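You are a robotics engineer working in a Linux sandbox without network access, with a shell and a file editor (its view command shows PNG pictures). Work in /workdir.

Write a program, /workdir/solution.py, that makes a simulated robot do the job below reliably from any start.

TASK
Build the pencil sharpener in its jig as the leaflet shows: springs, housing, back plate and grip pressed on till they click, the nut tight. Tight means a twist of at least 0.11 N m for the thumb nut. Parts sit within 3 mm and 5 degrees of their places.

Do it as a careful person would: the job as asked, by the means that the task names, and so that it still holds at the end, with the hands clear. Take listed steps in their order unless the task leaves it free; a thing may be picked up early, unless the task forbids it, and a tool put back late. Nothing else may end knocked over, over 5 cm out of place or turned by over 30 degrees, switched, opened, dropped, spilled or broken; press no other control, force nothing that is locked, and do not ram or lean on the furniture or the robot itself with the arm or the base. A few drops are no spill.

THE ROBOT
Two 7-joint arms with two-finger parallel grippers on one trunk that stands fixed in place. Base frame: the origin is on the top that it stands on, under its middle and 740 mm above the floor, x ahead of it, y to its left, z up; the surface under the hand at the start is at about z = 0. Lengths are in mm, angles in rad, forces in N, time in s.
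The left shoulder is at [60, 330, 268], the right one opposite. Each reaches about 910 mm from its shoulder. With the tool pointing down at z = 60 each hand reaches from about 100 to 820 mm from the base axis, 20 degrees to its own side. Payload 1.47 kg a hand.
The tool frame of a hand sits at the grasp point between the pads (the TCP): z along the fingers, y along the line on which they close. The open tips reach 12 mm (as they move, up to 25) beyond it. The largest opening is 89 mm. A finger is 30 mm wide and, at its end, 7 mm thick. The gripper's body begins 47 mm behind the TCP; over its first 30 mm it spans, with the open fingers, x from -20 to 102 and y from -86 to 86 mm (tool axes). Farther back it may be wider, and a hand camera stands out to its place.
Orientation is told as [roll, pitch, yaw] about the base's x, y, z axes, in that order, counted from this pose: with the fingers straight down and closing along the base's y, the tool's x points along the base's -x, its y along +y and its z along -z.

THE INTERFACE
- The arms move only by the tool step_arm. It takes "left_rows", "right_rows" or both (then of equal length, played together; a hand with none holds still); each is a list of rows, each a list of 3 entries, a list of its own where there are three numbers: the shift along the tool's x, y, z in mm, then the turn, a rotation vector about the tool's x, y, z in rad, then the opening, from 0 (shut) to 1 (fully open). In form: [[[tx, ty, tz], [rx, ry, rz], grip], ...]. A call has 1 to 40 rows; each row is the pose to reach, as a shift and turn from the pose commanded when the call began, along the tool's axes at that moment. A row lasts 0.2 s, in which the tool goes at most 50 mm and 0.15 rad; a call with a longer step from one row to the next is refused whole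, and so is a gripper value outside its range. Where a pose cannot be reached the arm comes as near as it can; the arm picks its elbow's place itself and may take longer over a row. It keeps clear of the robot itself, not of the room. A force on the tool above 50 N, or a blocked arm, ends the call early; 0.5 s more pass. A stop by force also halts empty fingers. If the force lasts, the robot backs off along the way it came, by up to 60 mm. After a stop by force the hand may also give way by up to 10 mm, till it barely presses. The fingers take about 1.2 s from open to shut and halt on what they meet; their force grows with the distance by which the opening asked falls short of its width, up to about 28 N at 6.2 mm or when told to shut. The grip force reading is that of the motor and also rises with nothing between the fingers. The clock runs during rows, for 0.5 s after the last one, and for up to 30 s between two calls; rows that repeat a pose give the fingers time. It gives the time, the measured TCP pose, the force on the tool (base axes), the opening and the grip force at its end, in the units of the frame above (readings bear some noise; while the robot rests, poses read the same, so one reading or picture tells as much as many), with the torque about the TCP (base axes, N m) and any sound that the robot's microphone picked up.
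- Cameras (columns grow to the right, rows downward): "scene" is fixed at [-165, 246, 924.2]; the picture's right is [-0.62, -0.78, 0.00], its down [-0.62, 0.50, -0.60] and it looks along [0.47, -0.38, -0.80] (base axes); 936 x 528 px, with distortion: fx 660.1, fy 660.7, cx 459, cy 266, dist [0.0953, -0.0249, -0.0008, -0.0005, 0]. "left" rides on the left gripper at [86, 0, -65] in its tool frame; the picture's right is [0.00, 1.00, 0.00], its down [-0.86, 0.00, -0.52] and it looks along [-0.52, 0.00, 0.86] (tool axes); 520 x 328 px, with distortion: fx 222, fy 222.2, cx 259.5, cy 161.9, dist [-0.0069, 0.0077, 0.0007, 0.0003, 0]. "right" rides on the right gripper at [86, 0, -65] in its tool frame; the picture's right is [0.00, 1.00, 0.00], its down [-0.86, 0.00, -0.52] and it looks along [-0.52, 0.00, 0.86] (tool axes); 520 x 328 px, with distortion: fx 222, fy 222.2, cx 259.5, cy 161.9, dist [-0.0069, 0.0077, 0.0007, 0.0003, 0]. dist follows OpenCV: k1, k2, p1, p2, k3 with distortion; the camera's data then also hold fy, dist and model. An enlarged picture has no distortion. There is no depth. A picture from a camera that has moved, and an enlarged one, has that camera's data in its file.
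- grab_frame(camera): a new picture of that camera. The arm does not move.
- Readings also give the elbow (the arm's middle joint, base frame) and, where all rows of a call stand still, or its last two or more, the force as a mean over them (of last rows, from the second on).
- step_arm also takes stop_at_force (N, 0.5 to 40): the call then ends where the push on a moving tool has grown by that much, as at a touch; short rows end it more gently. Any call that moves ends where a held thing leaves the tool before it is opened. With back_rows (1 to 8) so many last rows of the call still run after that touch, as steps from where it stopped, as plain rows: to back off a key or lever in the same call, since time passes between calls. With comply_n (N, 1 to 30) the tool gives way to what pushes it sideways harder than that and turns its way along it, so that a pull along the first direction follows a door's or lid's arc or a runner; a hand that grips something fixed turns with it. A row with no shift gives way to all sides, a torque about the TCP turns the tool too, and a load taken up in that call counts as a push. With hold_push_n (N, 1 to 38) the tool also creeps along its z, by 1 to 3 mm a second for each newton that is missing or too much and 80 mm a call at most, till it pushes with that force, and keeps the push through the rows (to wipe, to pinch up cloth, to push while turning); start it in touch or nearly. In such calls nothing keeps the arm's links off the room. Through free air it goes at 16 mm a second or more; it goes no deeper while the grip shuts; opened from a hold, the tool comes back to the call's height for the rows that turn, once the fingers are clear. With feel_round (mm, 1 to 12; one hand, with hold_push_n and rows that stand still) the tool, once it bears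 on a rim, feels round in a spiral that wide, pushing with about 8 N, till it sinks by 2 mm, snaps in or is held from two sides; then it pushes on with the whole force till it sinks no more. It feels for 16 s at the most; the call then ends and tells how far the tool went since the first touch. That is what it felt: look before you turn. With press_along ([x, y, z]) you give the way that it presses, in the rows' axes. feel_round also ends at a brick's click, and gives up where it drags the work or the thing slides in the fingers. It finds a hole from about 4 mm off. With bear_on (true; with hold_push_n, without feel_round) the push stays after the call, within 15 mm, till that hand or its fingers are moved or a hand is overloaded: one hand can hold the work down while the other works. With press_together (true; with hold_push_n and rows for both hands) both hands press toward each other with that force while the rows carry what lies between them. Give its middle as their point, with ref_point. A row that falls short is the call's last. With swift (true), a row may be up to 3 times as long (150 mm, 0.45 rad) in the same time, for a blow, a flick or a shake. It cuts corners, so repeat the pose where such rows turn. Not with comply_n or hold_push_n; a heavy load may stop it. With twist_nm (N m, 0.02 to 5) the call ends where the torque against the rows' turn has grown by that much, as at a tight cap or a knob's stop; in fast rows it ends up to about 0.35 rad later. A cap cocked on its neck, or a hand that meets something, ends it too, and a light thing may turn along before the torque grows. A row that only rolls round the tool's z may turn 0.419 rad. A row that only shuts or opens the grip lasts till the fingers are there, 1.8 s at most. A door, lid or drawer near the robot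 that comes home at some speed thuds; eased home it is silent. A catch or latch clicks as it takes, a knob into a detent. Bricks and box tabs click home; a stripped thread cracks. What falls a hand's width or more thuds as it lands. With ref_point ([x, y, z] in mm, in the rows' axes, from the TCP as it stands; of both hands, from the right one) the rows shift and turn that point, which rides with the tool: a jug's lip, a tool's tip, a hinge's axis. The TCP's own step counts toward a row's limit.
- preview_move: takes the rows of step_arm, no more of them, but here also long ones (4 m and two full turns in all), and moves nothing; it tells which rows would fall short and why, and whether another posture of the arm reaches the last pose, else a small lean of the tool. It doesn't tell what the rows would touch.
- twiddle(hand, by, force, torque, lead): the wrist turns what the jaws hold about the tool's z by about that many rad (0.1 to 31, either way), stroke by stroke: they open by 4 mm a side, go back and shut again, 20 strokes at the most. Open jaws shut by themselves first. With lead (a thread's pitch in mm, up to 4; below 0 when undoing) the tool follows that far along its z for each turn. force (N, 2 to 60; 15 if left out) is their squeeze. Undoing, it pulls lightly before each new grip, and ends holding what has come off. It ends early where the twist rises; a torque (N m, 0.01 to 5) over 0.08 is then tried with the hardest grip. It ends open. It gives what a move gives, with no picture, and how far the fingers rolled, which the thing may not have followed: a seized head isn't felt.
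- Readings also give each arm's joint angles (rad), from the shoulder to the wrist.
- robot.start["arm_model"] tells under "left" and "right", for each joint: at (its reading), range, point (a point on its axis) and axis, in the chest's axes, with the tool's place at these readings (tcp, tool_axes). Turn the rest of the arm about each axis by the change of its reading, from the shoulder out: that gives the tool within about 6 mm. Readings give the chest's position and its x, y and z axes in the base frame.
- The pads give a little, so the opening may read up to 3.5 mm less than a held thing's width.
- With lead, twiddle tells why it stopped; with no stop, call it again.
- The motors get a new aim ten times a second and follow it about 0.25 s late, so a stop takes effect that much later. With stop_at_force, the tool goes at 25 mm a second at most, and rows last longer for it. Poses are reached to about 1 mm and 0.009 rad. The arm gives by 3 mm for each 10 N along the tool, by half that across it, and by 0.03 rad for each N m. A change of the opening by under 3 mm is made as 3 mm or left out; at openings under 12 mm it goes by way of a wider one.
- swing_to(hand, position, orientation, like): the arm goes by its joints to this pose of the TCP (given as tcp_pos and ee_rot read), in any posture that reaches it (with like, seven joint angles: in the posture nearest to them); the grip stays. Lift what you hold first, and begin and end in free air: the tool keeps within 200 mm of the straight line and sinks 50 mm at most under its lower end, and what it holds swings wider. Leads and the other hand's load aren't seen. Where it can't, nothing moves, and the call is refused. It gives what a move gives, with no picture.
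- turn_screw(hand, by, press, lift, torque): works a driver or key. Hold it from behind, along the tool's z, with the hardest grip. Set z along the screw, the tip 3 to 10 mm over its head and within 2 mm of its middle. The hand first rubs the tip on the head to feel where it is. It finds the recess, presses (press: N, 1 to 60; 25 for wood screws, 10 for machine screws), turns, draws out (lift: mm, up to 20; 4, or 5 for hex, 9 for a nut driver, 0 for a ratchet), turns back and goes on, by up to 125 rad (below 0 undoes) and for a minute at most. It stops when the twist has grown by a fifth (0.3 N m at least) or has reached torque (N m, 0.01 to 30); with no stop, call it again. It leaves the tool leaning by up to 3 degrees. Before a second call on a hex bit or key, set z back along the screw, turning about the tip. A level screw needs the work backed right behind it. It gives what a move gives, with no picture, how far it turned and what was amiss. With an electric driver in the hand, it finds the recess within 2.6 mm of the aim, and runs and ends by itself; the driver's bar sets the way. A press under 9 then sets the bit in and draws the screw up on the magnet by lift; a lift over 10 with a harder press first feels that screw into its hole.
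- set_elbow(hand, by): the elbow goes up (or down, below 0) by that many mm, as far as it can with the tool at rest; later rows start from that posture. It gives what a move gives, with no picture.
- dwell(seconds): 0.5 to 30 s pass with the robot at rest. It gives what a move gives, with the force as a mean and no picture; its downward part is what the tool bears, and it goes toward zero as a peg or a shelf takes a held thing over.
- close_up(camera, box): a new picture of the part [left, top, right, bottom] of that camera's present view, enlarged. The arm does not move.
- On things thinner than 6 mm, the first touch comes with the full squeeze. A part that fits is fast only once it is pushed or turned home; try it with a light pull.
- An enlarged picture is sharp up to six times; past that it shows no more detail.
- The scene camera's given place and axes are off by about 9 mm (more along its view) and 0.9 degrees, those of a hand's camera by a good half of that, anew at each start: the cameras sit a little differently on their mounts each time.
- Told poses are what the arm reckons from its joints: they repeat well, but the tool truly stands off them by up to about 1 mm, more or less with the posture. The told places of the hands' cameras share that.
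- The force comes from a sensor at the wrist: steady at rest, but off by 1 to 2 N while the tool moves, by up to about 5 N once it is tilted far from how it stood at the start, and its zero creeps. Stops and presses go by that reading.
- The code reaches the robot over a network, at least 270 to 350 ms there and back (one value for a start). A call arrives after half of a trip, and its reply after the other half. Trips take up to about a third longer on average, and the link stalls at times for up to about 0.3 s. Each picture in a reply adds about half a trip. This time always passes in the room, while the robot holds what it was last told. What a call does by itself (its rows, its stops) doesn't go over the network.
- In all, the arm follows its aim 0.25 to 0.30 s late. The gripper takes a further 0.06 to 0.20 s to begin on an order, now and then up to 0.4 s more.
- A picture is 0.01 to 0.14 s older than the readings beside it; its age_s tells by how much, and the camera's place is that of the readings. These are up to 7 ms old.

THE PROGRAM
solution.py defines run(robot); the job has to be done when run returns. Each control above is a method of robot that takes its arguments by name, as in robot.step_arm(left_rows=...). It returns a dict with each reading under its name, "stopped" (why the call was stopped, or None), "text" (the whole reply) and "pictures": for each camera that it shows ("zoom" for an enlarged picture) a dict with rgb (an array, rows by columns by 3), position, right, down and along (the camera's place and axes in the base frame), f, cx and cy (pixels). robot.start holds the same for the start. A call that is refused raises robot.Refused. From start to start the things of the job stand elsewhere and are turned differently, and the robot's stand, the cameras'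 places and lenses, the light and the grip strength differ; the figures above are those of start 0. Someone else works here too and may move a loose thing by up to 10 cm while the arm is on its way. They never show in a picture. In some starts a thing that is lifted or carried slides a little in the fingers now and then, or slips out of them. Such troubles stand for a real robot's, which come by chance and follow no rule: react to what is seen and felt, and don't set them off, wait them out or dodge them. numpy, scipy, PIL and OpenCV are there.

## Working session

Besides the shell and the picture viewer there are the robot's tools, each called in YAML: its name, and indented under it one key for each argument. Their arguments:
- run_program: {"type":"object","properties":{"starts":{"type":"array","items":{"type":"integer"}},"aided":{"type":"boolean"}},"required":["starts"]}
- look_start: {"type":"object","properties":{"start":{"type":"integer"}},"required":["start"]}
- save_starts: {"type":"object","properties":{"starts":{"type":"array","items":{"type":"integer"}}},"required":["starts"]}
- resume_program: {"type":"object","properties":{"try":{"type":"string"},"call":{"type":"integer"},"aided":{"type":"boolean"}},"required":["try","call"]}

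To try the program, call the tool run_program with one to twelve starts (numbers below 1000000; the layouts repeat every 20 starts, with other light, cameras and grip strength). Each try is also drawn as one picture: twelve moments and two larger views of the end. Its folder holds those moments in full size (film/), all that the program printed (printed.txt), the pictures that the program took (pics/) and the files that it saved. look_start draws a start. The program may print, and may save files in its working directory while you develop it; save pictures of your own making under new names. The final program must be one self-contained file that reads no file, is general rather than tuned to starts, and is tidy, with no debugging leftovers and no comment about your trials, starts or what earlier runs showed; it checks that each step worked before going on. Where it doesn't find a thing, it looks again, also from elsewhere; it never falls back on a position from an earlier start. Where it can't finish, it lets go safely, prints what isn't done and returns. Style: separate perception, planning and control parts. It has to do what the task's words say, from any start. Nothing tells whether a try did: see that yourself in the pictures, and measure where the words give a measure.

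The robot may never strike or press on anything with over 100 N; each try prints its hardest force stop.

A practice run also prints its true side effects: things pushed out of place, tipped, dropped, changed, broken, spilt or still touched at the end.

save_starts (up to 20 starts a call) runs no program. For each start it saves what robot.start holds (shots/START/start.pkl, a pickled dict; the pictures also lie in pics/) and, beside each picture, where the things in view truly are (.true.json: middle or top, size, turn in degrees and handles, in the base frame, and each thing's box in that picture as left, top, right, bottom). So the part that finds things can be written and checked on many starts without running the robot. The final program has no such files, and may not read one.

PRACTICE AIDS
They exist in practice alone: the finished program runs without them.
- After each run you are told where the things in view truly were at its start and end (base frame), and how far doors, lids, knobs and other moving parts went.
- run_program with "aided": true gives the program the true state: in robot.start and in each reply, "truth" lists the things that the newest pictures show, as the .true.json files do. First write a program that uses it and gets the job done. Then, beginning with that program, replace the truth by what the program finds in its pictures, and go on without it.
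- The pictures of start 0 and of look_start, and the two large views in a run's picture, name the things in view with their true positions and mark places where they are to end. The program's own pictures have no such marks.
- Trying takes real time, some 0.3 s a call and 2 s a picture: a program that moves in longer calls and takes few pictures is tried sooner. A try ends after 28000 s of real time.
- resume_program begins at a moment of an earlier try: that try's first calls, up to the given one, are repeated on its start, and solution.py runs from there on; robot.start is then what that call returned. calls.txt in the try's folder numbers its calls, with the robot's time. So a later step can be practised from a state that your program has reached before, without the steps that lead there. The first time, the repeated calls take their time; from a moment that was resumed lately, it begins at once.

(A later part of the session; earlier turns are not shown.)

```bash
cd /workdir; cat src/40_plan.py
```

```text
# =============================================================================
# Planning
# =============================================================================

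def polar(base, hand):
    """A hand pose about an arm's base: radius, azimuth, height, turn (0 with the camera outermost) and lean."""
    dx, dy = hand[:2, 3] - base
    azimuth, heading = np.arctan2(dy, dx), yaw_of(hand)
    return np.array([np.hypot(dx, dy), azimuth, hand[2, 3], wrap(heading - azimuth - np.pi), lean_of(flat(yaw=-heading) @ hand)])


def from_polar(base, radius, azimuth, z, turn=0.0, lean=0.0):
    return flat(*base, 0, azimuth) @ flat(radius, 0, z, np.pi + turn) @ leaning(lean)


def turned(base, pose, turn):
    """An upright hand at that pose's place, with this turn."""
    return from_polar(base, *polar(base, pose)[:3], turn)


def drawn_back(hand, height):
    return hand @ flat(z=height / hand[2, 2])


def over_table(hand, opening):
    """The hand's pose, raised if any of the hand would be under the table's top."""
    lowest = apply(hand, [(x, 0, box[4]) for box in hand_boxes(opening) for x in box[:2]])[:, 2].min()
    return shifted(hand, dz=max(0.0, TABLE_HEIGHT - lowest))


def finger_tips(hand, opening):
    across = [side * (opening / 2 + thickness) for side in (-1, 1) for thickness in (0, 7)]
    return apply(hand, list(product((-PAD_HALF_WIDTH, PAD_HALF_WIDTH), across, [-finger_reach(opening)])))


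class Kinematics:
    """An arm's joints.  The arm is always kept with its elbow straight above the line from its base to its wrist."""

    FREE = [0, 1, 3, 4, 5, 6]
    SHOULDER, ELBOW, WRIST = 1, 3, 5

    def __init__(self, model, chest):
        self.rest, self.limits = np.array(model["at"]), np.array(model["range"])
        self.points, self.axes = np.add(model["point"], chest), unit(np.array(model["axis"]))
        self.hand = rigid(Rotation.from_matrix(np.transpose(model["tool_axes"]) * TOOL_AXES).as_matrix(), np.add(model["tcp"], chest))
        self.base = self.points[0, :2]

    def chain(self, angles):
        """The hand's pose, and each joint's place and axis."""
        pose, points, axes = np.eye(4), [], []
        for point, axis, turn in zip(self.points, self.axes, Rotation.from_rotvec(self.axes * np.c_[angles - self.rest]).as_matrix()):
            points.append(apply(pose, point))
            axes.append(pose[:3, :3] @ axis)
            pose = pose @ rigid(turn, point - turn @ point)
        return pose @ self.hand, np.array(points), np.array(axes)

    def skeleton(self, angles):
        """Points along the arm from the shoulder to the hand."""
        hand, points, _ = self.chain(angles)
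        knots = [*points[[self.SHOULDER, self.ELBOW, self.WRIST]], *apply(hand, [(0, 0, 220), (-60, 0, 80), (0, 0, 30)])]
        return np.vstack([np.linspace(a, b, 8) for a, b in zip(knots, knots[1:])])

    def solve(self, goal, overbend=0.0):
        """The joint angles for a hand pose, or None; the elbow may be taken to bend that much beyond its limit."""
        _, azimuth, _, turn, _ = polar(self.base, goal)
        angles = np.array([azimuth * np.sign(self.axes[0, 2]), 0.0, 0.0, 2.0, 0.0, 1.15, 0.0])
        angles[6] = turn * np.sign(self.chain(angles)[2][6, 2])
        for _ in range(40):
            pose, points, axes = self.chain(angles)
            miss = np.r_[goal[:3, 3] - pose[:3, 3], 300 * to_vector(goal @ inverse(pose))[3:]]
            if np.abs(miss).max() < 0.2:
                angles[[4, 6]] = wrap(angles[[4, 6]])
                highest = self.limits[:, 1] + overbend * np.eye(7)[self.ELBOW]
                return angles if ((angles > self.limits[:, 0] + 0.02) & (angles < highest - 0.02)).all() else None
            jacobian = np.c_[np.cross(axes, pose[:3, 3] - points), 300 * axes][self.FREE].T
            step = jacobian.T @ np.linalg.solve(jacobian @ jacobian.T + 100 * np.eye(6), miss)
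            angles[self.FREE] += step / max(1.0, 3 * np.abs(step).max())
        return None


class Obstacles:
    """Points that a hand has to keep away from, given in clouds with a margin each."""

    def __init__(self, clouds):
        self.points = np.vstack([points for points, _ in clouds])
        self.margins = np.concatenate([np.full(len(points), margin) for points, margin in clouds])

    def room(self, boxes, hands, enough=10.0):
        """The least distance beyond the margins from a hand at any of these poses; its boxes are taller than any thing.

        A hand that leans far is tried higher up as well, as it might pass under the points.
        """
        boxes = np.array(boxes)
        low, high = boxes[:, [0, 2, 4]], boxes[:, [1, 3, 4]] + (0, 0, 150)
        least = enough
        for hand in (shifted(hand, dz=dz) for hand in hands for dz in range(0, 1 if tilt_of(hand) < 0.7 else 61, 15)):
            local = apply(inverse(hand), self.points)
            near = np.maximum(low.min(0) - local, local - high.max(0)).max(1) < self.margins + least
            if near.any():
                outside = np.maximum(low - local[near, None], local[near, None] - high).clip(0)
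                gaps = np.linalg.norm(outside, axis=2).min(1)
                least = min(least, float((gaps - self.margins[near] - (gaps == 0)).min()))
            if least < 0:
                break
        return least

    def spare(self, skeleton, radius=55.0):
        """Whether an arm's links between the elbow and the hand keep clear of all but its own shoulder."""
        tall = (self.points[:, 2] > 200) & (np.linalg.norm(self.points[:, :2] - skeleton[0, :2], axis=1) > 100)
        links = skeleton[8:24]
        return bool((np.linalg.norm(links[:, None] - self.points[tall], axis=2) - self.margins[tall] > radius).all())


class Way:
    """From where a hand is to a goal: straight moves up to a height, stops round the arm's base, straight moves down.

    To get past the trunk, the hand may go round in a lane: tucked in or stretched out, at a given radius from the base.
    """

    def __init__(self, arm, goal, height, lane):
        self.base, self.height, self.lane, self.slow = arm.base, height, lane, False
        self.rise, self.descent = self.ramp(arm.aim), self.ramp(goal)[::-1]
        first, last = polar(self.base, self.rise[-1]), polar(self.base, self.descent[0])
        self.places = np.linspace(first, last, 2 + int(abs(last[1] - first[1]) / 1.2))
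        if lane:
            self.places = np.array([first, *((lane, *place[1:]) for place in self.places), last])
        self.stops = [from_polar(self.base, *place) for place in self.places]

    def ramp(self, hand):
        """From a pose up to where the arm can swing; near its base the hand first backs out the way it points."""
        radius, azimuth, z, turn, lean = polar(self.base, hand)
        height = max(z, self.height)
        lifted = drawn_back(hand, min(height - z, 40)) if radius < 260 else shifted(hand, dz=min(height - z, 120))
        radius, turn = np.clip(polar(self.base, lifted)[0], 260, 700 - 0.4 * height), np.clip(turn, -2.95, 2.95)
        return [lifted, from_polar(self.base, radius, azimuth, height, turn, lean if 0 < lean < 0.65 else 0.0)]

    def slowed(self, bulge, turn):
        """The same way by close stops for straight moves, bulging to one side; the hand swings to this turn for them, and back."""
        places = np.vstack([self.places[0], *(np.linspace(a, b, 6)[1:] for a, b in zip(self.places, self.places[1:]))])
        side = unit((self.stops[-1] - self.stops[0])[[1, 0], 3] * (1, -1))
        stops = [turned(self.base, shifted(from_polar(self.base, *place), *bulge * np.sin(angle) * side), turn) @ leaning(place[4])
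                 for place, angle in zip(places, np.linspace(0, np.pi, len(places)))]
        way = copy(self)
        way.stops, way.slow = [self.stops[0], *stops, self.stops[-1]], True
        return way

    def risk(self, things, load):
        """Grows with the height, with the length, and most with the stretch on which the part hangs over other things."""
        points = np.array([(stop @ load.held)[:2, 3] for stop in steps_along(self.stops[1:-1], 10, 9)])
        over = things.query(points)[0] < min(load.pick.part.shape.radius, 40) + 12
        return self.height + np.linalg.norm(np.diff(points, axis=0), axis=1) @ (over[1:] + 0.15)


@dataclass
class Pick:
    """A way to take a part; turn is that between the part as it lies and its look-alike that the grasp refers to."""
    arm: object
    part: Part
    grasp: Grasp
    turn: float
    to_fit: bool
    cost: float

    def hand(self, pose):
        return pose @ flat(yaw=self.turn) @ self.grasp.hand

    def hover(self, pose, top):
        """The hand drawn back from its grasp, with the tips well over that height."""
        hand = self.hand(pose)
        return drawn_back(hand, top + 25 - finger_tips(hand, self.grasp.width)[:, 2].min())


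@dataclass
class Load:
    """A part in a hand: how it was taken, its pose in the hand's frame then and now, and how often it was tried in its seat.

    doubt is how much lower it may hang if the camera has lost track of it.  bumped tells that it met something over the table.
    """
    pick: Pick
    taken: np.ndarray
    held: np.ndarray
    tries: int = 0
    doubt: float = 0.0
    bumped: bool = False

    @property
    def ready(self):
        """Whether the part is held as it has to be to be fitted.  The spindle can't be set down and taken again."""
        slide = self.held @ self.pick.grasp.hand
        spot = inverse(self.pick.grasp.hand) @ flat(self.pick.grasp.x, self.pick.grasp.y, self.pick.grasp.tip)
        askew = self.doubt or tilt_of(slide) > 0.1 or distance(slide @ spot, spot) > 3.5
        return self.pick.part is SPINDLE or (self.pick.to_fit and self.tries < 2 and not askew)

    @property
    def pose(self):
        return self.pick.arm.pose @ self.held

    @property
    def box(self):
        corners = apply(self.held, self.pick.part.shape.corners)
        (x0, y0, z0), (x1, y1, _) = corners.min(0), corners.max(0)
        return x0, x1, y0, y1, z0 - self.doubt

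    def hand_for(self, pose):
        """The hand's pose that brings the part there; the hand stays upright unless the part has tipped in it."""
        return pose @ inverse(self.held if tilt_of(self.held) > 0.03 else upright(self.held))


def rescues(part, pose):
    """Grasps for a round part that has fallen over; the more upright and gently it can be set down, the less they cost."""
    (x, y, z), width, length = apply(pose, (0, 0, part.waist)), part.grasps[0].width, part.shape.height
    frame = inverse(pose) @ flat(x, y, max(TABLE_HEIGHT, z - width / 2), np.arctan2(pose[1, 2], pose[0, 2]))
    ways = [Grasp(0, 0, 0.6, width, yaw, aside, lean, gape, frame)
            for yaw in np.arange(0, 2 * np.pi, np.pi if tilt_of(pose) < 2.6 else np.pi / 6) for gape in (12, 5)
            for lean, aside in ((-1.1, -16), (0.47, 13), (0.65, 13), (0, 0), (0, 13), (0, -13))]
    if abs(pose[2, 2]) < 0.2:
        ways += [Grasp(length / 2 - part.waist, 0, 0.6, length, yaw, aside, 0, 8, frame)
                 for yaw in (-np.pi / 2, np.pi / 2) for aside in (0, 14, -14)]
    costs = []
    for grasp in ways:
        stance = part.stance(inverse(grasp.hand))
        drop = distance(over_table(stance @ grasp.hand, grasp.width), stance @ grasp.hand)
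        costs.append(2 * tilt_of(stance) + drop / 10 - grasp.gape / 10)
    return list(zip(ways, np.subtract(costs, min(costs))))


class Planner:
    """Chooses grasps, ways, places to look from and places to set a part down."""

    # Lean, aside and gape of a grasp.  Wide open, the fingers reach farther round the robot's base.
    SLANTS = ([(lean, aside, 12) for lean, aside in ((0, 0), (0.15, 8), (0.3, 12), (0.45, 13), (0.6, 14), (0.3, 7), (0.36, 4), (0.4, 1))]
              + [(0.5, aside, gape) for aside in (12, 10.5, 9, 8, 7, 6, 4.5, 3, 1, -1) for gape in (45, 90)])
    MOST_TURN = 2.85

    def __init__(self, world, builder, helper):
        self.world, self.builder, self.helper = world, builder, helper
        self.refused, self.bumps, self.parking, self.parked = [], [], {}, {}
        for arm in (builder, helper):
            self.choose_parking(arm)

    def choose_parking(self, arm):
        """Finds a pose high up and inside the work area for an arm to wait in."""
        for azimuth in (0, 0.4, -0.4, 0.8, -0.8):
            self.parking[arm] = from_polar(arm.base, 260, azimuth, 600)
            self.parked[arm] = arm.joints.skeleton(arm.joints.solve(self.parking[arm]))
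            if self.world.holds(self.parked[arm]):
                return

    def obstacles(self, arm, margin=0.0, without=()):
        """The things on the table, the robot's stand, and the other arm where it is parked."""
        clouds = [(apply(pose, shape.tops), margin) for shape, pose in self.world.bodies(*without)]
        clouds += [(apply(pose, shape.tops), 0.0) for shape, pose in self.world.stand]
        return Obstacles(clouds + [(self.parked[self.helper if arm is self.builder else self.builder], 60.0)])

    def has_room(self, arm, angles, obstacles):
        """Whether the elbow and the hand stay inside the work area, and the links clear of the obstacles."""
        skeleton = arm.joints.skeleton(angles)
        return self.world.holds(skeleton) and obstacles.spare(skeleton)

    def can_stand(self, arm, hand, overbend=0.0):
        angles = arm.joints.solve(hand, overbend)
        return angles is not None and self.has_room(arm, angles, self.obstacles(arm, without=self.world.poses))

    def reaches(self, arm, hand, opening=30.0):
        """Near its base an arm gets a little farther in than its usual posture allows; the finger tips are kept off the bases."""
        if any(np.linalg.norm(finger_tips(hand, opening) - (*each.base, 58), axis=1).min() < 82 for each in self.parked):
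            return False
        if any(arm is who and distance(hand, pose) < 12 and np.trace(hand @ inverse(pose)) > 3.985 for who, pose in self.refused):
            return False
        return abs(polar(arm.base, hand)[3]) < self.MOST_TURN and self.can_stand(arm, hand, 0.135)

    def can_shut(self, hand, width):
        """Whether the finger tips, which come forward as they shut, stay outside the squares round the arms' feet."""
        return all(np.abs(finger_tips(hand, width)[:, :2] - each.base).max(1).min() > 51 for each in self.parked)

    def route(self, arm, goal, boxes, ready, load):
        """A clear way to a pose, or None.  An empty hand takes the lowest one; a part is carried low and over bare table.

        The hand fills the boxes up to the last stop, and the ready ones from there on.
        """
        obstacles, lowest = self.obstacles(arm, 12.0), min(box[4] for box in boxes + ready)
        levels = (60, 100, 150, 220, 290)[0 if load else 1:] if LEAFLET in self.world.poses else (290,)
        ways = [Way(arm, goal, level - lowest, lane) for lane in (0, 185, 235, 400) for level in levels]
        if load:
            things = cKDTree(obstacles.points[:, :2])
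            slow = [way.slowed(bulge, turn) for way in ways for turn in way.places[[-1, 0], 3]
                    for bulge in ([0] if way.lane else (0, 40, -40, 80, -80, 120, -120))]
            ways = sorted(slow, key=lambda way: (way.lane > 0, way.risk(things, load))) + ways
        cramped = []
        for way in ways:
            descent = way.descent[:1] + steps_along(way.descent, 30, 0.3)
            if obstacles.room(ready, descent) > 0 and self.can_swing(arm, way.stops, boxes, obstacles):
                if obstacles.room(boxes, steps_along(way.rise, 30, 0.3)) > 0:
                    return way
                cramped.append(way)
        return max(cramped, key=lambda way: way.height, default=None)

    def can_swing(self, arm, stops, boxes, obstacles):
        """Whether the arm keeps clear as it goes by its joints from one of these poses to the next."""
        if obstacles.room(boxes, stops) <= 0:
            return False
        postures = [arm.joints.solve(stop) for stop in stops]
        if any(angles is None for angles in postures):
            return False
        passed = [angles for a, b in zip(postures, postures[1:]) for angles in np.linspace(a, b, 3 + int(np.abs(b - a).max() / 0.12))[1:]]
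        return (obstacles.room(boxes, (arm.joints.chain(angles)[0] for angles in passed)) > 0
                and all(self.has_room(arm, angles, obstacles) for angles in passed[::-2]))

    def options(self, part, pose, to_fit):
        """All ways to take a part: by the builder as it has to be held to be fitted, or else by either arm in any way."""
        turns = np.arange(part.turns) * 2 * np.pi / part.turns
        if part.turns == ROUND:
            turns += polar(self.builder.base, pose)[1] - yaw_of(pose)
        if tilt_of(pose) > 0.6 and part.turns == ROUND:
            turns, holds = [0.0], [(arm, grasp, cost + 3 * (arm is self.helper))
                                   for arm in (self.builder, self.helper) for grasp, cost in rescues(part, pose) if not to_fit]
        elif to_fit:
            seat = self.world.frame @ part.seat
            usable = [grasp for grasp in part.grasps if self.reaches(self.builder, seat @ grasp.hand)]
            holds = [(self.builder, grasp, 0.8 * rank) for rank, grasp in enumerate(usable[:1] if part.turns > 1 else usable)]
        else:
            own = [*part.handles, *part.grasps] if part.turns == 1 else part.handles or part.grasps[:1]
            holds = [(arm, replace(grasp, lean=lean, aside=aside, gape=gape), 0.7 * (grasp.width < 10) + 3 * (arm is self.helper)
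                      + 3 * lean + max(0.0, (PAD_HALF_WIDTH - aside) * np.tan(lean) - 1.5) / 2 + (gape - 12) / 150)
                     for arm in (self.builder, self.helper) for grasp in own for lean, aside, gape in self.SLANTS]
        picks = [Pick(arm, part, grasp, turn, to_fit, cost) for arm, grasp, cost in holds for turn in turns]
        for pick in picks:
            hand = pick.hand(pose)
            pick.cost += 0.25 * abs(polar(pick.arm.base, hand)[3])
            pick.cost += sum(1.5 for bump in self.bumps if distance(bump, hand) < 25 and abs(bump[:3, 1] @ hand[:3, 1]) > 0.98)
        return sorted(picks, key=lambda pick: pick.cost)

    def best_pick(self, part, pose, to_fit):
        """The cheapest way to take a part at that pose, a tight one costing more; None if there is none."""
        obstacles = {arm: self.obstacles(arm, without=[part]) for arm in (self.builder, self.helper)}
        itself = Obstacles([(apply(pose, points), 0.0) for points in (part.shape.tops, part.shape.corners)])
        best = None
        for pick in self.options(part, pose, to_fit):
            if best and pick.cost > best.cost:
                break
            boxes, hands = hand_boxes(pick.grasp.opening), [pick.hand(pose), pick.hover(pose, part.shape.heights(pose).max())]
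            room = obstacles[pick.arm].room(boxes, hands)
            pick.cost += 0.3 * max(0.0, 8 - room)
            if (room > 2 and (not best or pick.cost < best.cost) and itself.room(boxes, hands[:1]) > 1
                    and distance(over_table(hands[0], pick.grasp.width), hands[0]) < 0.5
                    and self.can_shut(hands[0], pick.grasp.width) and self.reaches(pick.arm, hands[0], pick.grasp.opening)):
                best = pick
        return best

    def pick(self, part):
        pose = self.world.poses[part]
        return self.best_pick(part, pose, True) or (None if part is SPINDLE else self.best_pick(part, pose, False))

    def ahead(self, part):
        """The planner for the time when this part's turn has come."""
        later = copy(self)
        later.world = self.world.foreseen(part)
        return later

    def hemmed_in(self, part):
        """Whether a part that stands by the builder's base is much easier to take now than with more built next to it."""
        if self.world.holder(part) is BLOCK or distance_across(self.world.poses.get(part, self.world.frame), flat(*self.builder.base)) > 150:
            return False
        now, later = self.pick(part), self.ahead(part).pick(part)
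        return now is not None and (later is None or later.cost > now.cost + 1)

    def spots(self, load):
        """Hand poses at which to set the held part down so that the builder can take it well; near and roomy ones first."""
        arm, part, table = load.pick.arm, load.pick.part, self.world.table
        obstacles = self.obstacles(arm)
        taken = cKDTree(np.vstack([obstacles.points[obstacles.points[:, 2] < 130, :2], *(bump[:2, 3] for bump in self.bumps)]))
        cells = grid(table.min(0), table.max(0), 20)
        radii = np.linalg.norm(cells - self.builder.base, axis=1)
        apart = np.min([np.linalg.norm(cells - pose[:2, 3], axis=1) for _, pose in self.world.stand], axis=0)
        room = taken.query(cells)[0]
        usable = (Delaunay(table).find_simplex(cells) >= 0) & (radii > 235) & (radii < 640) & (apart > 170) & (room > 25)
        costs = np.linalg.norm(cells - arm.aim[:2, 3], axis=1) - 6 * room.clip(0, 25 + part.shape.radius)
        stance, later = flat(yaw=yaw_of(arm.aim)) @ part.stance(load.held), self.ahead(part)
        middle = apply(stance, part.shape.corners).mean(0)[:2]
        for dearest, count in ((0.65, 60), (3.0, 300)):
            for cell, eighth in product(cells[usable][np.argsort(costs[usable])[:count]], (0, 1, -1, 2, -2, 3, -3, 4)):
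                pose = flat(*cell, 0, eighth * np.pi / 4) @ flat(*-middle) @ stance
                hand = over_table(load.hand_for(pose), load.pick.grasp.width)
                if (taken.query(apply(pose, part.shape.tops)[:, :2])[0].min() > 15
                        and obstacles.room(hand_boxes(load.pick.grasp.width + 12), [hand]) > 6 and self.reaches(arm, hand)):
                    again = later.best_pick(part, pose, tilt_of(pose) < 0.6)
                    if again and again.cost < dearest:
                        yield hand

    def viewpoints(self, cells, wanted):
        """Poses from which the builder's camera sees most of the wanted cells of the table, best first."""
        arm, options = self.builder, []
        focal, centre, _ = arm.lens
        bodies = self.world.stand + self.world.bodies(LEAFLET, *STEPS)
        for radius, azimuth in ((r, a) for r in (290, 400, 520) for a in np.arange(-2.4, 2.5, 0.4)):
            for turn in (-2.4, -1.2, 0.0, 1.2, 2.4):
                hand = from_polar(arm.base, radius, azimuth, Arm.LOOKOUT_HEIGHT, turn)
                if (apply(inverse(self.world.frame), hand[:3, 3]) < (*World.AREA[1] + 50, np.inf)).all():
                    camera = hand @ arm.mount
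                    local = apply(inverse(camera), cells)
                    pixels = centre + focal * local[:, :2] / np.maximum(local[:, 2:], 1.0)
                    seen = ((pixels > (15, 15)) & (pixels < (505, 225))).all(1) & (np.linalg.norm(local, axis=1) < 640)
                    seen[seen] = ~hidden(cells[seen], camera[:3, 3], bodies)
                    options.append((hand, seen))
        return [hand for hand, seen in sorted(options, key=lambda option: -wanted[option[1]].sum())]

    def open_places(self, arm):
        """Poses with much room round them, for a hand that finds no way on from where it is."""
        azimuth, turn = polar(arm.base, self.parking[arm])[1], np.clip(polar(arm.base, arm.aim)[3], -2.8, 2.8)
        return [from_polar(arm.base, radius, azimuth, z, turn) for z in (220, 330) for radius in (300, 400)]

    def views_round(self, arm, place):
        """For each of three sides, the poses from which an arm's camera can look at a place, near ones first."""
        radius, azimuth = polar(arm.base, place)[:2]
        return [[from_polar(arm.base, max(radius, 240), azimuth + aside, z, turn) for z in (190, 250) for aside in (0, -0.25, 0.25)]
                for turn in (0.0, -1.9, 1.9)]

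    def calibration_views(self, arm):
        """Poses round the jig that show it from all sides."""
        above = self.world.frame @ flat(-21, 0, max(160, self.world.top + 50), np.pi)
        return [above @ flat(0, side) for side in (-130, 130)] + [turned(arm.base, above, turn) for turn in (-2.3, -0.75, 0.8, 2.35)]

    def over_nut(self, turn):
        """The builder's pose with the fingers beside the thumb nut, clear of the crank."""
        return turned(self.builder.base, self.world.frame @ flat(z=NUT.seat[2, 3] + 5.5 + finger_reach(24)), turn)

    def crank_stop(self):
        """The helper's way to where its shut fingers lie in the crank's path, and the turn and angle of a stroke clear of it."""
        frame, helper = self.world.frame, self.helper
        for azimuth in (1.48, 1.1, 1.85, 0.7):
            stop = frame @ flat(yaw=azimuth) @ flat(39, 0, 100) @ leaning(-1.2) @ flat(z=finger_reach(0), yaw=-np.pi / 2)
            way = [shifted(stop @ flat(z=90), dz=120), stop @ flat(z=90), stop]
            obstacles = self.obstacles(helper, 5.0, [JIG, *self.world.fitted])
            if (all(self.can_stand(helper, pose) for pose in way)
                    and self.can_swing(helper, [helper.aim, way[0]], hand_boxes(0), obstacles)):
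                towards = wrap(yaw_of(frame) + azimuth - polar(self.builder.base, frame)[1])
                first, last = max((towards - 1.1, -2.8), (2.8, towards + 1.1), key=lambda span: span[0] - span[1])
                return way, first, min(2.2, first - last)
        return None
```

```bash
cd /workdir; cat src/38_world.py src/50_control.py
```

```text
class World:
    """Where the things stand, which parts are still on their pegs, and which are in the jig."""

    AREA = np.array([(-280, -580), (220, 520)])
    ROOM_ENDS = (350, 570)
    SEEN = 0.3

    def __init__(self, bases):
        self.stand = [(TRUNK, flat())] + [(ARM_BASE, flat(*base)) for base in bases]
        self.poses, self.last_seen, self.pegged, self.fitted = {}, {}, list(PEGS), []
        self.table, self.touched = np.zeros((0, 2)), set()

    @property
    def frame(self):
        """The jig's frame, or a place ahead of the robot as long as the jig isn't found."""
        return self.poses.get(JIG, flat(280))

    @property
    def top(self):
        """The height of what is built so far."""
        return max(self.poses[part][2, 3] + part.shape.height for part in [JIG, *self.fitted])

    def holds(self, points):
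        """Whether these points of an arm keep well off the walls beyond the table."""
        return bool((apply(inverse(self.frame), points)[:, :2] < self.ROOM_ENDS).all())

    def bodies(self, *without):
        return [(thing.shape, pose) for thing, pose in self.poses.items() if thing not in without]

    def around(self, pose, *without):
        """The bodies that may hide something at this place."""
        return [(shape, at) for shape, at in self.stand + self.bodies(LEAFLET, *without) if distance(at, pose) < shape.radius + 140]

    def members(self, thing):
        """The thing itself and what sits fast on it."""
        riders = {BLOCK: self.pegged, JIG: [part for part in self.fitted if part not in TURNING]}
        return [thing] + riders.get(thing, [])

    def shape(self, thing):
        """A thing's shape with all that sits fast on it."""
        if thing is BLOCK:
            return joined([(BLOCK.shape, flat())] + [(part.shape, PEGS[part]) for part in self.pegged])
        if thing is JIG and self.fitted:
            return joined([(part.shape, inverse(self.frame) @ self.poses[part]) for part in self.members(JIG)])
        return thing.shape

    def holder(self, part):
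        return BLOCK if part in self.pegged else part

    def loose(self):
        """The things that stand on the table by themselves, the largest first."""
        things = [BLOCK] + [part for part in STEPS if part not in self.pegged + self.fitted]
        return sorted(things, key=lambda thing: -len(thing.shape.tops) * thing.shape.spacing ** 2)

    def put(self, thing, pose):
        """Notes where a thing is; what is on the block or in the jig goes with it."""
        if thing is BLOCK:
            self.poses.update({part: pose @ PEGS[part] for part in self.pegged})
        if thing is JIG:
            self.poses.update({part: pose @ inverse(self.frame) @ self.poses[part] for part in self.fitted})
        self.poses[thing] = self.last_seen[thing] = pose
        if abs(pose[2, 3]) < 3:
            self.table = np.r_[self.table, apply(pose, thing.shape.corners[::3])[:, :2]]

    def forget(self, thing):
        for member in self.members(thing):
            self.poses.pop(member, None)

    def lift(self, part):
        """Notes that a part is in a hand."""
        self.forget(part)
        self.pegged = [other for other in self.pegged if other is not part]

    def foreseen(self, part):
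        """The world as it will be when this part's turn has come."""
        later = copy(self)
        later.fitted = STEPS[:STEPS.index(part)]
        later.poses = {**self.poses, **{other: self.frame @ other.seat for other in later.fitted}}
        return later

    def cells(self):
        """Points all over the part of the table where things may stand."""
        return apply(self.frame, at_height(grid(*self.AREA, 25), 0))

    def seek(self, thing, views):
        """The best fit for a thing that stands somewhere on the table."""
        cells = self.cells()[:, :2]
        fit = search(views, self.shape(thing), thing.turns, cells.min(0), cells.max(0), self.stand + self.bodies())
        return replace(fit, pose=thing.shape.on_table(fit.pose))

    def seek_fallen(self, part, views, place=None):
        """The best fit for a part that may also lie on its side, or on the things near a place."""
        known, ignored = self.bodies(LEAFLET), self.stand + [(LEAFLET.shape, self.poses[LEAFLET])] * (LEAFLET in self.poses)
        tops = np.vstack([apply(pose, shape.tops) for shape, pose in known])
        tops = [] if place is None else tops[np.linalg.norm(tops[:, :2] - place[:2, 3], axis=1) < 110, 2]
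        return best_of([self.seek(part, views), *(search_fallen(views, part, levels, known, ignored) for levels in ([0], tops) if len(levels))])

    def review(self, views):
        """Forgets the loose things that these views don't show where they were."""
        for thing in self.loose():
            if thing in self.poses:
                shape, pose = self.shape(thing), self.poses[thing]
                others = self.around(pose, *self.members(thing))
                if share_in_view(views, shape, pose, others) > 0.8:
                    fit = examine(views, shape, pose, thing.turns, others)
                    if fit.score < 0.8 * thing.sure or distance(fit.pose, pose) > 6:
                        self.forget(thing)

    def locate(self, thing, views, doubt):
        """Measures a thing's place from near by, given how far off it may be; tells whether it is there."""
        shape, pose = self.shape(thing), self.poses[thing]
        spread = (doubt, doubt, 0.1, 1e-4, 1e-4, 1e-4 if thing.turns == ROUND and tilt_of(pose) < 0.1 else 0.03 * doubt)
        widths = (2.5, 1.5, 0.8, 0.4, 0.2, 0.2)[0 if doubt > 2 else 1:]
        fit = refine(views, shape, pose, spread, self.around(pose, *self.members(thing)), widths, flat(*pose[:3, 3]))
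        if fit.score > self.SEEN:
            self.put(thing, fit.pose)
        return fit.score > self.SEEN

    def locate_jig(self, views, extra):
        others = extra + [(part.shape, self.poses[part]) for part in self.fitted if part in TURNING]
        fit = refine(views, self.shape(JIG), self.frame, (0.7, 0.7, 0.3, 1e-4, 1e-4, 0.003), others, (0.8, 0.4, 0.2, 0.2))
        if fit.score > self.SEEN:
            self.put(JIG, upright(fit.pose))

    def locate_fitted(self, part, views, extra):
        """Measures how a part sits in the jig.  The spindle leans in its bush and turns by itself."""
        pose = self.poses[part]
        others = extra + self.around(pose, part)
        if part is SPINDLE:
            fit, *turned = (refine(views, part.shape, pose @ flat(yaw=turn), (0.4, 0.4, 0.05, 0.015, 0.015, 0.1), others,
                                   (1.2, 0.8, 0.4, 0.2, 0.15), pivot=pose @ flat(z=10)) for turn in (0, -0.25, 0.25))
            fit = best_of(turned) if best_of(turned).score > fit.score + 0.02 else fit
        else:
            spread = (0.5, 0.5, 0.05, 1e-4, 1e-4, 1e-4 if part.turns == ROUND else 0.03)
            fit = refine(views, part.shape, pose, spread, others, (0.8, 0.4, 0.2, 0.2))
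        if fit.score > 0.9 * part.sure:
            self.poses[part] = fit.pose
        if part is SPINDLE and ROLLER in self.fitted:
            self.poses[ROLLER] = self.target(ROLLER, SPINDLE, 28)

    def seated(self, part, views):
        """Whether the views show a part in its seat."""
        pose = self.poses[part]
        spread = (1, 1, 0.3, 0.015, 0.03 if part is CRANK else 0.015, 1e-4 if part.turns == ROUND else 0.05)
        fit = refine(views, part.shape, pose, spread, self.around(pose, part))
        if fit.score < self.SEEN or distance(fit.pose, pose) > 2.2:
            return False
        if part not in (CRANK, NUT):
            self.locate_fitted(part, views, [])
        return True

    def locate_crank(self, views):
        """Finds which way the crank points; gives the angle from its place, or None."""
        seat = self.frame @ CRANK.seat
        others = self.around(seat, CRANK, GRIP)
        shape = joined([(CRANK.shape, flat())] + [(GRIP.shape, inverse(CRANK.seat) @ GRIP.seat)] * (GRIP in self.fitted))
        guesses = likeliest(views, shape, [seat @ flat(yaw=yaw) for yaw in np.arange(0, 2 * np.pi, 0.1)], others, 4)
        fit = best_of(refine(views, shape, guess, (0.5, 0.5, 0.3, 0.005, 0.03, 0.1), others) for guess in guesses)
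        if fit.score < self.SEEN:
            return None
        self.poses[CRANK] = flat(*fit.pose[:2, 3], seat[2, 3], yaw_of(fit.pose))
        self.poses.update({part: self.poses[CRANK] @ inverse(CRANK.seat) @ part.seat for part in (NUT, GRIP) if part in self.fitted})
        return wrap(yaw_of(fit.pose) - yaw_of(seat))

    def locate_held(self, part, grasp, held, views):
        """A part's pose in the hand's frame, and whether it has slid from how it was held.

        It slides in the plane of the pads, and any way but down takes more proof.
        """
        hand = views[0].hand
        pose, pivot = hand @ held, hand @ flat(-grasp.aside, 0, 6 - finger_reach(grasp.width))
        others, twist = self.around(pose, part), 1e-4 if part.turns == ROUND else 0.1
        firm = refine(views, part.shape, pose, (1, 1, 0.2, 0.003, 0.01, twist if part is SPINDLE else twist / 5), others, pivot=pivot)

        def slides(shifts, drops, tips):
            return [shifted(pivot @ flat(x) @ leaning(tip) @ inverse(pivot) @ pose, dz=-drop) for x, drop, tip in product(shifts, drops, tips)]

        def credit(fit):
            shift = apply(fit.pose, part.shape.middle) - apply(pose, part.shape.middle)
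            return fit.score - 0.06 - np.clip(0.02 * (np.hypot(*shift[:2]) + max(0.0, shift[2])), 0.02, 0.2)

        guesses = slides([0], (0, 5), (0, -0.2, 0.2))
        if firm.score < 0.5:
            guesses += likeliest(views, part.shape, slides((-6, 0, 6), range(0, 36, 5), np.linspace(-0.9, 0.9, 13)), others, 6)
        loose = max((refine(views, part.shape, guess, (3, 1, 3, 0.003, 0.12, twist), others, (2, 1.2, 0.8, 0.4, 0.2, 0.2), pivot)
                     for guess in guesses), key=credit)
        slid = credit(loose) > firm.score
        fit = loose if slid else firm
        return replace(fit, pose=inverse(hand) @ fit.pose), slid

    def target(self, part, base, height):
        """Where a part has to go, judged by the part that it meets on its way down from that height."""
        seat = self.frame @ part.seat
        met, last = (self.poses[other] @ inverse(other.seat) @ part.seat for other in (base, part.halts[-1][1]))
        turns_with_it = part.turns != ROUND and part.halts[-1][1].turns != ROUND
        return flat(*apply(met, (0, 0, height / 2))[:2], seat[2, 3], yaw_of(last if turns_with_it else seat))


# =============================================================================
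# Control
# =============================================================================

class Setback(Exception):
    """Something went wrong in a step, which is then begun again."""


class Unreachable(Setback):
    """The arm can't get to a pose."""


class Stuck(Exception):
    """A step can't be done."""


class Arm:
    """One arm with its gripper and camera.  It keeps count of the pose last commanded, as rows start from that."""

    ROW_SHIFT, CARRYING_SHIFT, ROW_TURN, ROWS = 45.0, 24.0, 0.14, 40
    LOOKOUT_HEIGHT = 330.0

    def __init__(self, robot, side):
        self.robot, self.side = robot, side
        self.reading = robot.start
        self.joints = Kinematics(robot.start["arm_model"][side], robot.start["chest position"])
        self.base = self.joints.base
        self.aim, self.grip = self.pose, 1.0
        picture = robot.start["pictures"][side]
        self.told_mount = inverse(self.pose) @ rigid(camera_axes(picture), picture["position"])
        self.mount, self.calibrated = self.told_mount, False
        self.lens = picture["f"], np.array([picture["cx"], picture["cy"]]), np.array(picture["rgb"].shape[1::-1])
        self.load_width = None
        self.sounds = []

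    def read(self, name):
        return np.array(self.reading[f"{self.side}_{name}"], float)

    @property
    def pose(self):
        return rigid(Rotation.from_euler("xyz", self.read("ee_rot")).as_matrix(), self.read("tcp_pos"))

    @property
    def opening(self):
        return float(self.read("grip_width"))

    def call(self, control, **arguments):
        """Orders a move; returns why it was stopped, or None."""
        try:
            self.reading = getattr(self.robot, control)(**arguments)
        except self.robot.Refused as refusal:
            raise Unreachable(f"the {self.side} arm refused a move: {refusal}") from refusal
        if self.reading.get("heard"):
            self.sounds.append(self.reading["heard"])
        return self.reading["stopped"]

    def check_load(self):
        if self.load_width is not None and self.opening < self.load_width - min(3.5, self.load_width / 2):
            self.load_width = None
            raise Setback("the part slipped out of the fingers")

    def rows(self, poses):
        steps = [to_vector(inverse(self.aim) @ pose) for pose in poses]
        return {f"{self.side}_rows": [[(TOOL_AXES * s[:3]).tolist(), (TOOL_AXES * s[3:]).tolist(), self.grip] for s in steps]}

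    def can_follow(self, poses):
        """Whether the joints, and the robot's own body, let the hand pass through these poses."""
        path = steps_along([self.aim, *poses], self.ROW_SHIFT, self.ROW_TURN)[:self.ROWS]
        return "every row is in reach" in self.robot.preview_move(**self.rows(path))["text"]

    def follow(self, poses, stride=ROW_SHIFT, **options):
        """Moves through the poses in straight lines; returns why the move ended early, or None."""
        path = steps_along([self.aim, *poses], stride, self.ROW_TURN)
        for first in range(0, len(path), self.ROWS):
            part = path[first:first + self.ROWS]
            stopped = self.call("step_arm", **self.rows(part), **options)
            if not stopped and distance(self.pose, part[-1]) > 15:
                stopped = "the arm fell short"
            self.aim = nearest_on([self.aim, *part], self.pose) if stopped else part[-1]
            self.check_load()
            if stopped:
                return stopped
        return None

    def go(self, poses, **options):
        """A move that has to get through."""
        stopped = self.follow(poses, **options)
        if stopped:
            raise Setback(f"a move of the {self.side} arm ended early: {stopped}")

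    def swing(self, goal):
        """Goes by the joints, into the posture with the elbow straight above the line from the base to the hand."""
        like = self.joints.solve(goal)
        stopped = self.call("swing_to", hand=self.side, position=goal[:3, 3].tolist(), like=None if like is None else like.tolist(),
                            orientation=Rotation.from_matrix(goal[:3, :3]).as_euler("xyz").tolist())
        self.aim = self.pose if stopped else goal
        self.check_load()
        if stopped:
            raise Setback(f"a swing of the {self.side} arm ended early: {stopped}")

    def arrive(self, goal, wiggle=0.025):
        """Comes to the pose from a little above and aside in yaw, since very small steps are not made."""
        for _ in range(3):
            stopped = self.follow([goal @ flat(0, 0, 3.5, wiggle), goal], stop_at_force=6)
            miss = to_vector(inverse(goal) @ self.pose)
            if stopped or (np.hypot(*miss[:2]) < 0.3 and np.abs(miss[3:]).max() < 0.006):
                break
            self.aim = self.pose

    def open_to(self, width):
        self.grip, self.load_width = float(np.clip(width / FULL_OPENING, 0, 1)), None
        self.call("step_arm", **self.rows([self.aim]))

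    def press(self, most=30.0, step=3.0):
        """Pushes straight down till there is a click, and eases off; tells whether it clicked.

        The arm bends outwards as it pushes, so the aim leans inwards to match.
        """
        start, rest, heard = self.pose, self.read("ft_force"), len(self.sounds)
        outward = unit(start[:2, 3] - self.base)
        for _ in range(9):
            force = self.read("ft_force") - rest
            if "snap" in self.sounds[heard:] or force[2] > most:
                break
            drift = self.pose[:2, 3] - start[:2, 3] - 0.15 * force[:2]
            self.follow([shifted(self.aim, *(-0.25 * step * outward - 0.7 * drift), -step)] * 2)
        self.follow([shifted(start, dz=self.pose[2, 3] - start[2, 3] - 0.5)])
        return "snap" in self.sounds[heard:]

    def roll(self, angle, **options):
        """Shuts the fingers and turns about the hand's axis, anticlockwise as seen from above."""
        self.grip = 0.0
        turns = np.r_[np.zeros(7), np.linspace(0, angle, 2 + int(abs(angle) / 0.405))[1:]]
        rows = [[[0, 0, 0], [0, 0, -turn], self.grip] for turn in turns.tolist()]
        stopped = self.call("step_arm", **{f"{self.side}_rows": rows}, **options)
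        self.aim = self.pose
        return stopped

    def twiddle(self, angle, lead, torque):
        stopped = self.call("twiddle", hand=self.side, by=angle, lead=lead, torque=torque)
        self.aim, self.grip = self.pose, self.opening / FULL_OPENING
        return stopped

    def picture(self, box):
        picture = self.robot.close_up(camera=self.side, box=[float(v) for v in box])["pictures"]["zoom"]
        hand = rigid(camera_axes(picture) @ self.told_mount[:3, :3].T, self.read("tcp_pos"))
        return View(picture, hand, self.mount, self.opening)

    def picture_of(self, points, margin=4.0):
        """The largest picture that holds these points."""
        focal, centre, size = self.lens
        local = apply(inverse(self.pose @ self.mount), points)
        pixels = (centre + focal * local[:, :2] / np.maximum(local[:, 2:], 1.0)).clip(0, size)
        low, high = pixels.min(0) - margin, pixels.max(0) + margin
        span = size * np.clip(((high - low) / size).max(), 1 / 6, 1)
        corner = ((low + high - span) / 2).clip(0, size - span)
        return self.picture([*corner, *(corner + span)])

    def whole_picture(self):
        return self.picture([0, 0, *self.lens[2]])

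    def panorama(self):
        """Enlarged pictures of all that lies above the fingers in the camera's view."""
        return [self.picture([left, top, left + 200, top + 126]) for top in (0, 114) for left in (0, 160, 320)]


def camera_axes(picture):
    return Rotation.from_matrix(np.c_[picture["right"], picture["down"], picture["along"]]).as_matrix()


def nearest_on(path, pose):
    """The pose on the path that lies nearest to the given one."""
    options = []
    for a, b in zip(path, path[1:]):
        run = b[:3, 3] - a[:3, 3]
        options.append(between(a, b, np.clip((pose[:3, 3] - a[:3, 3]) @ run / (run @ run + 1e-9), 0, 1)))
    return min(options, key=lambda option: np.linalg.norm(to_vector(inverse(option) @ pose) * [1, 1, 1, 30, 30, 30]))
```

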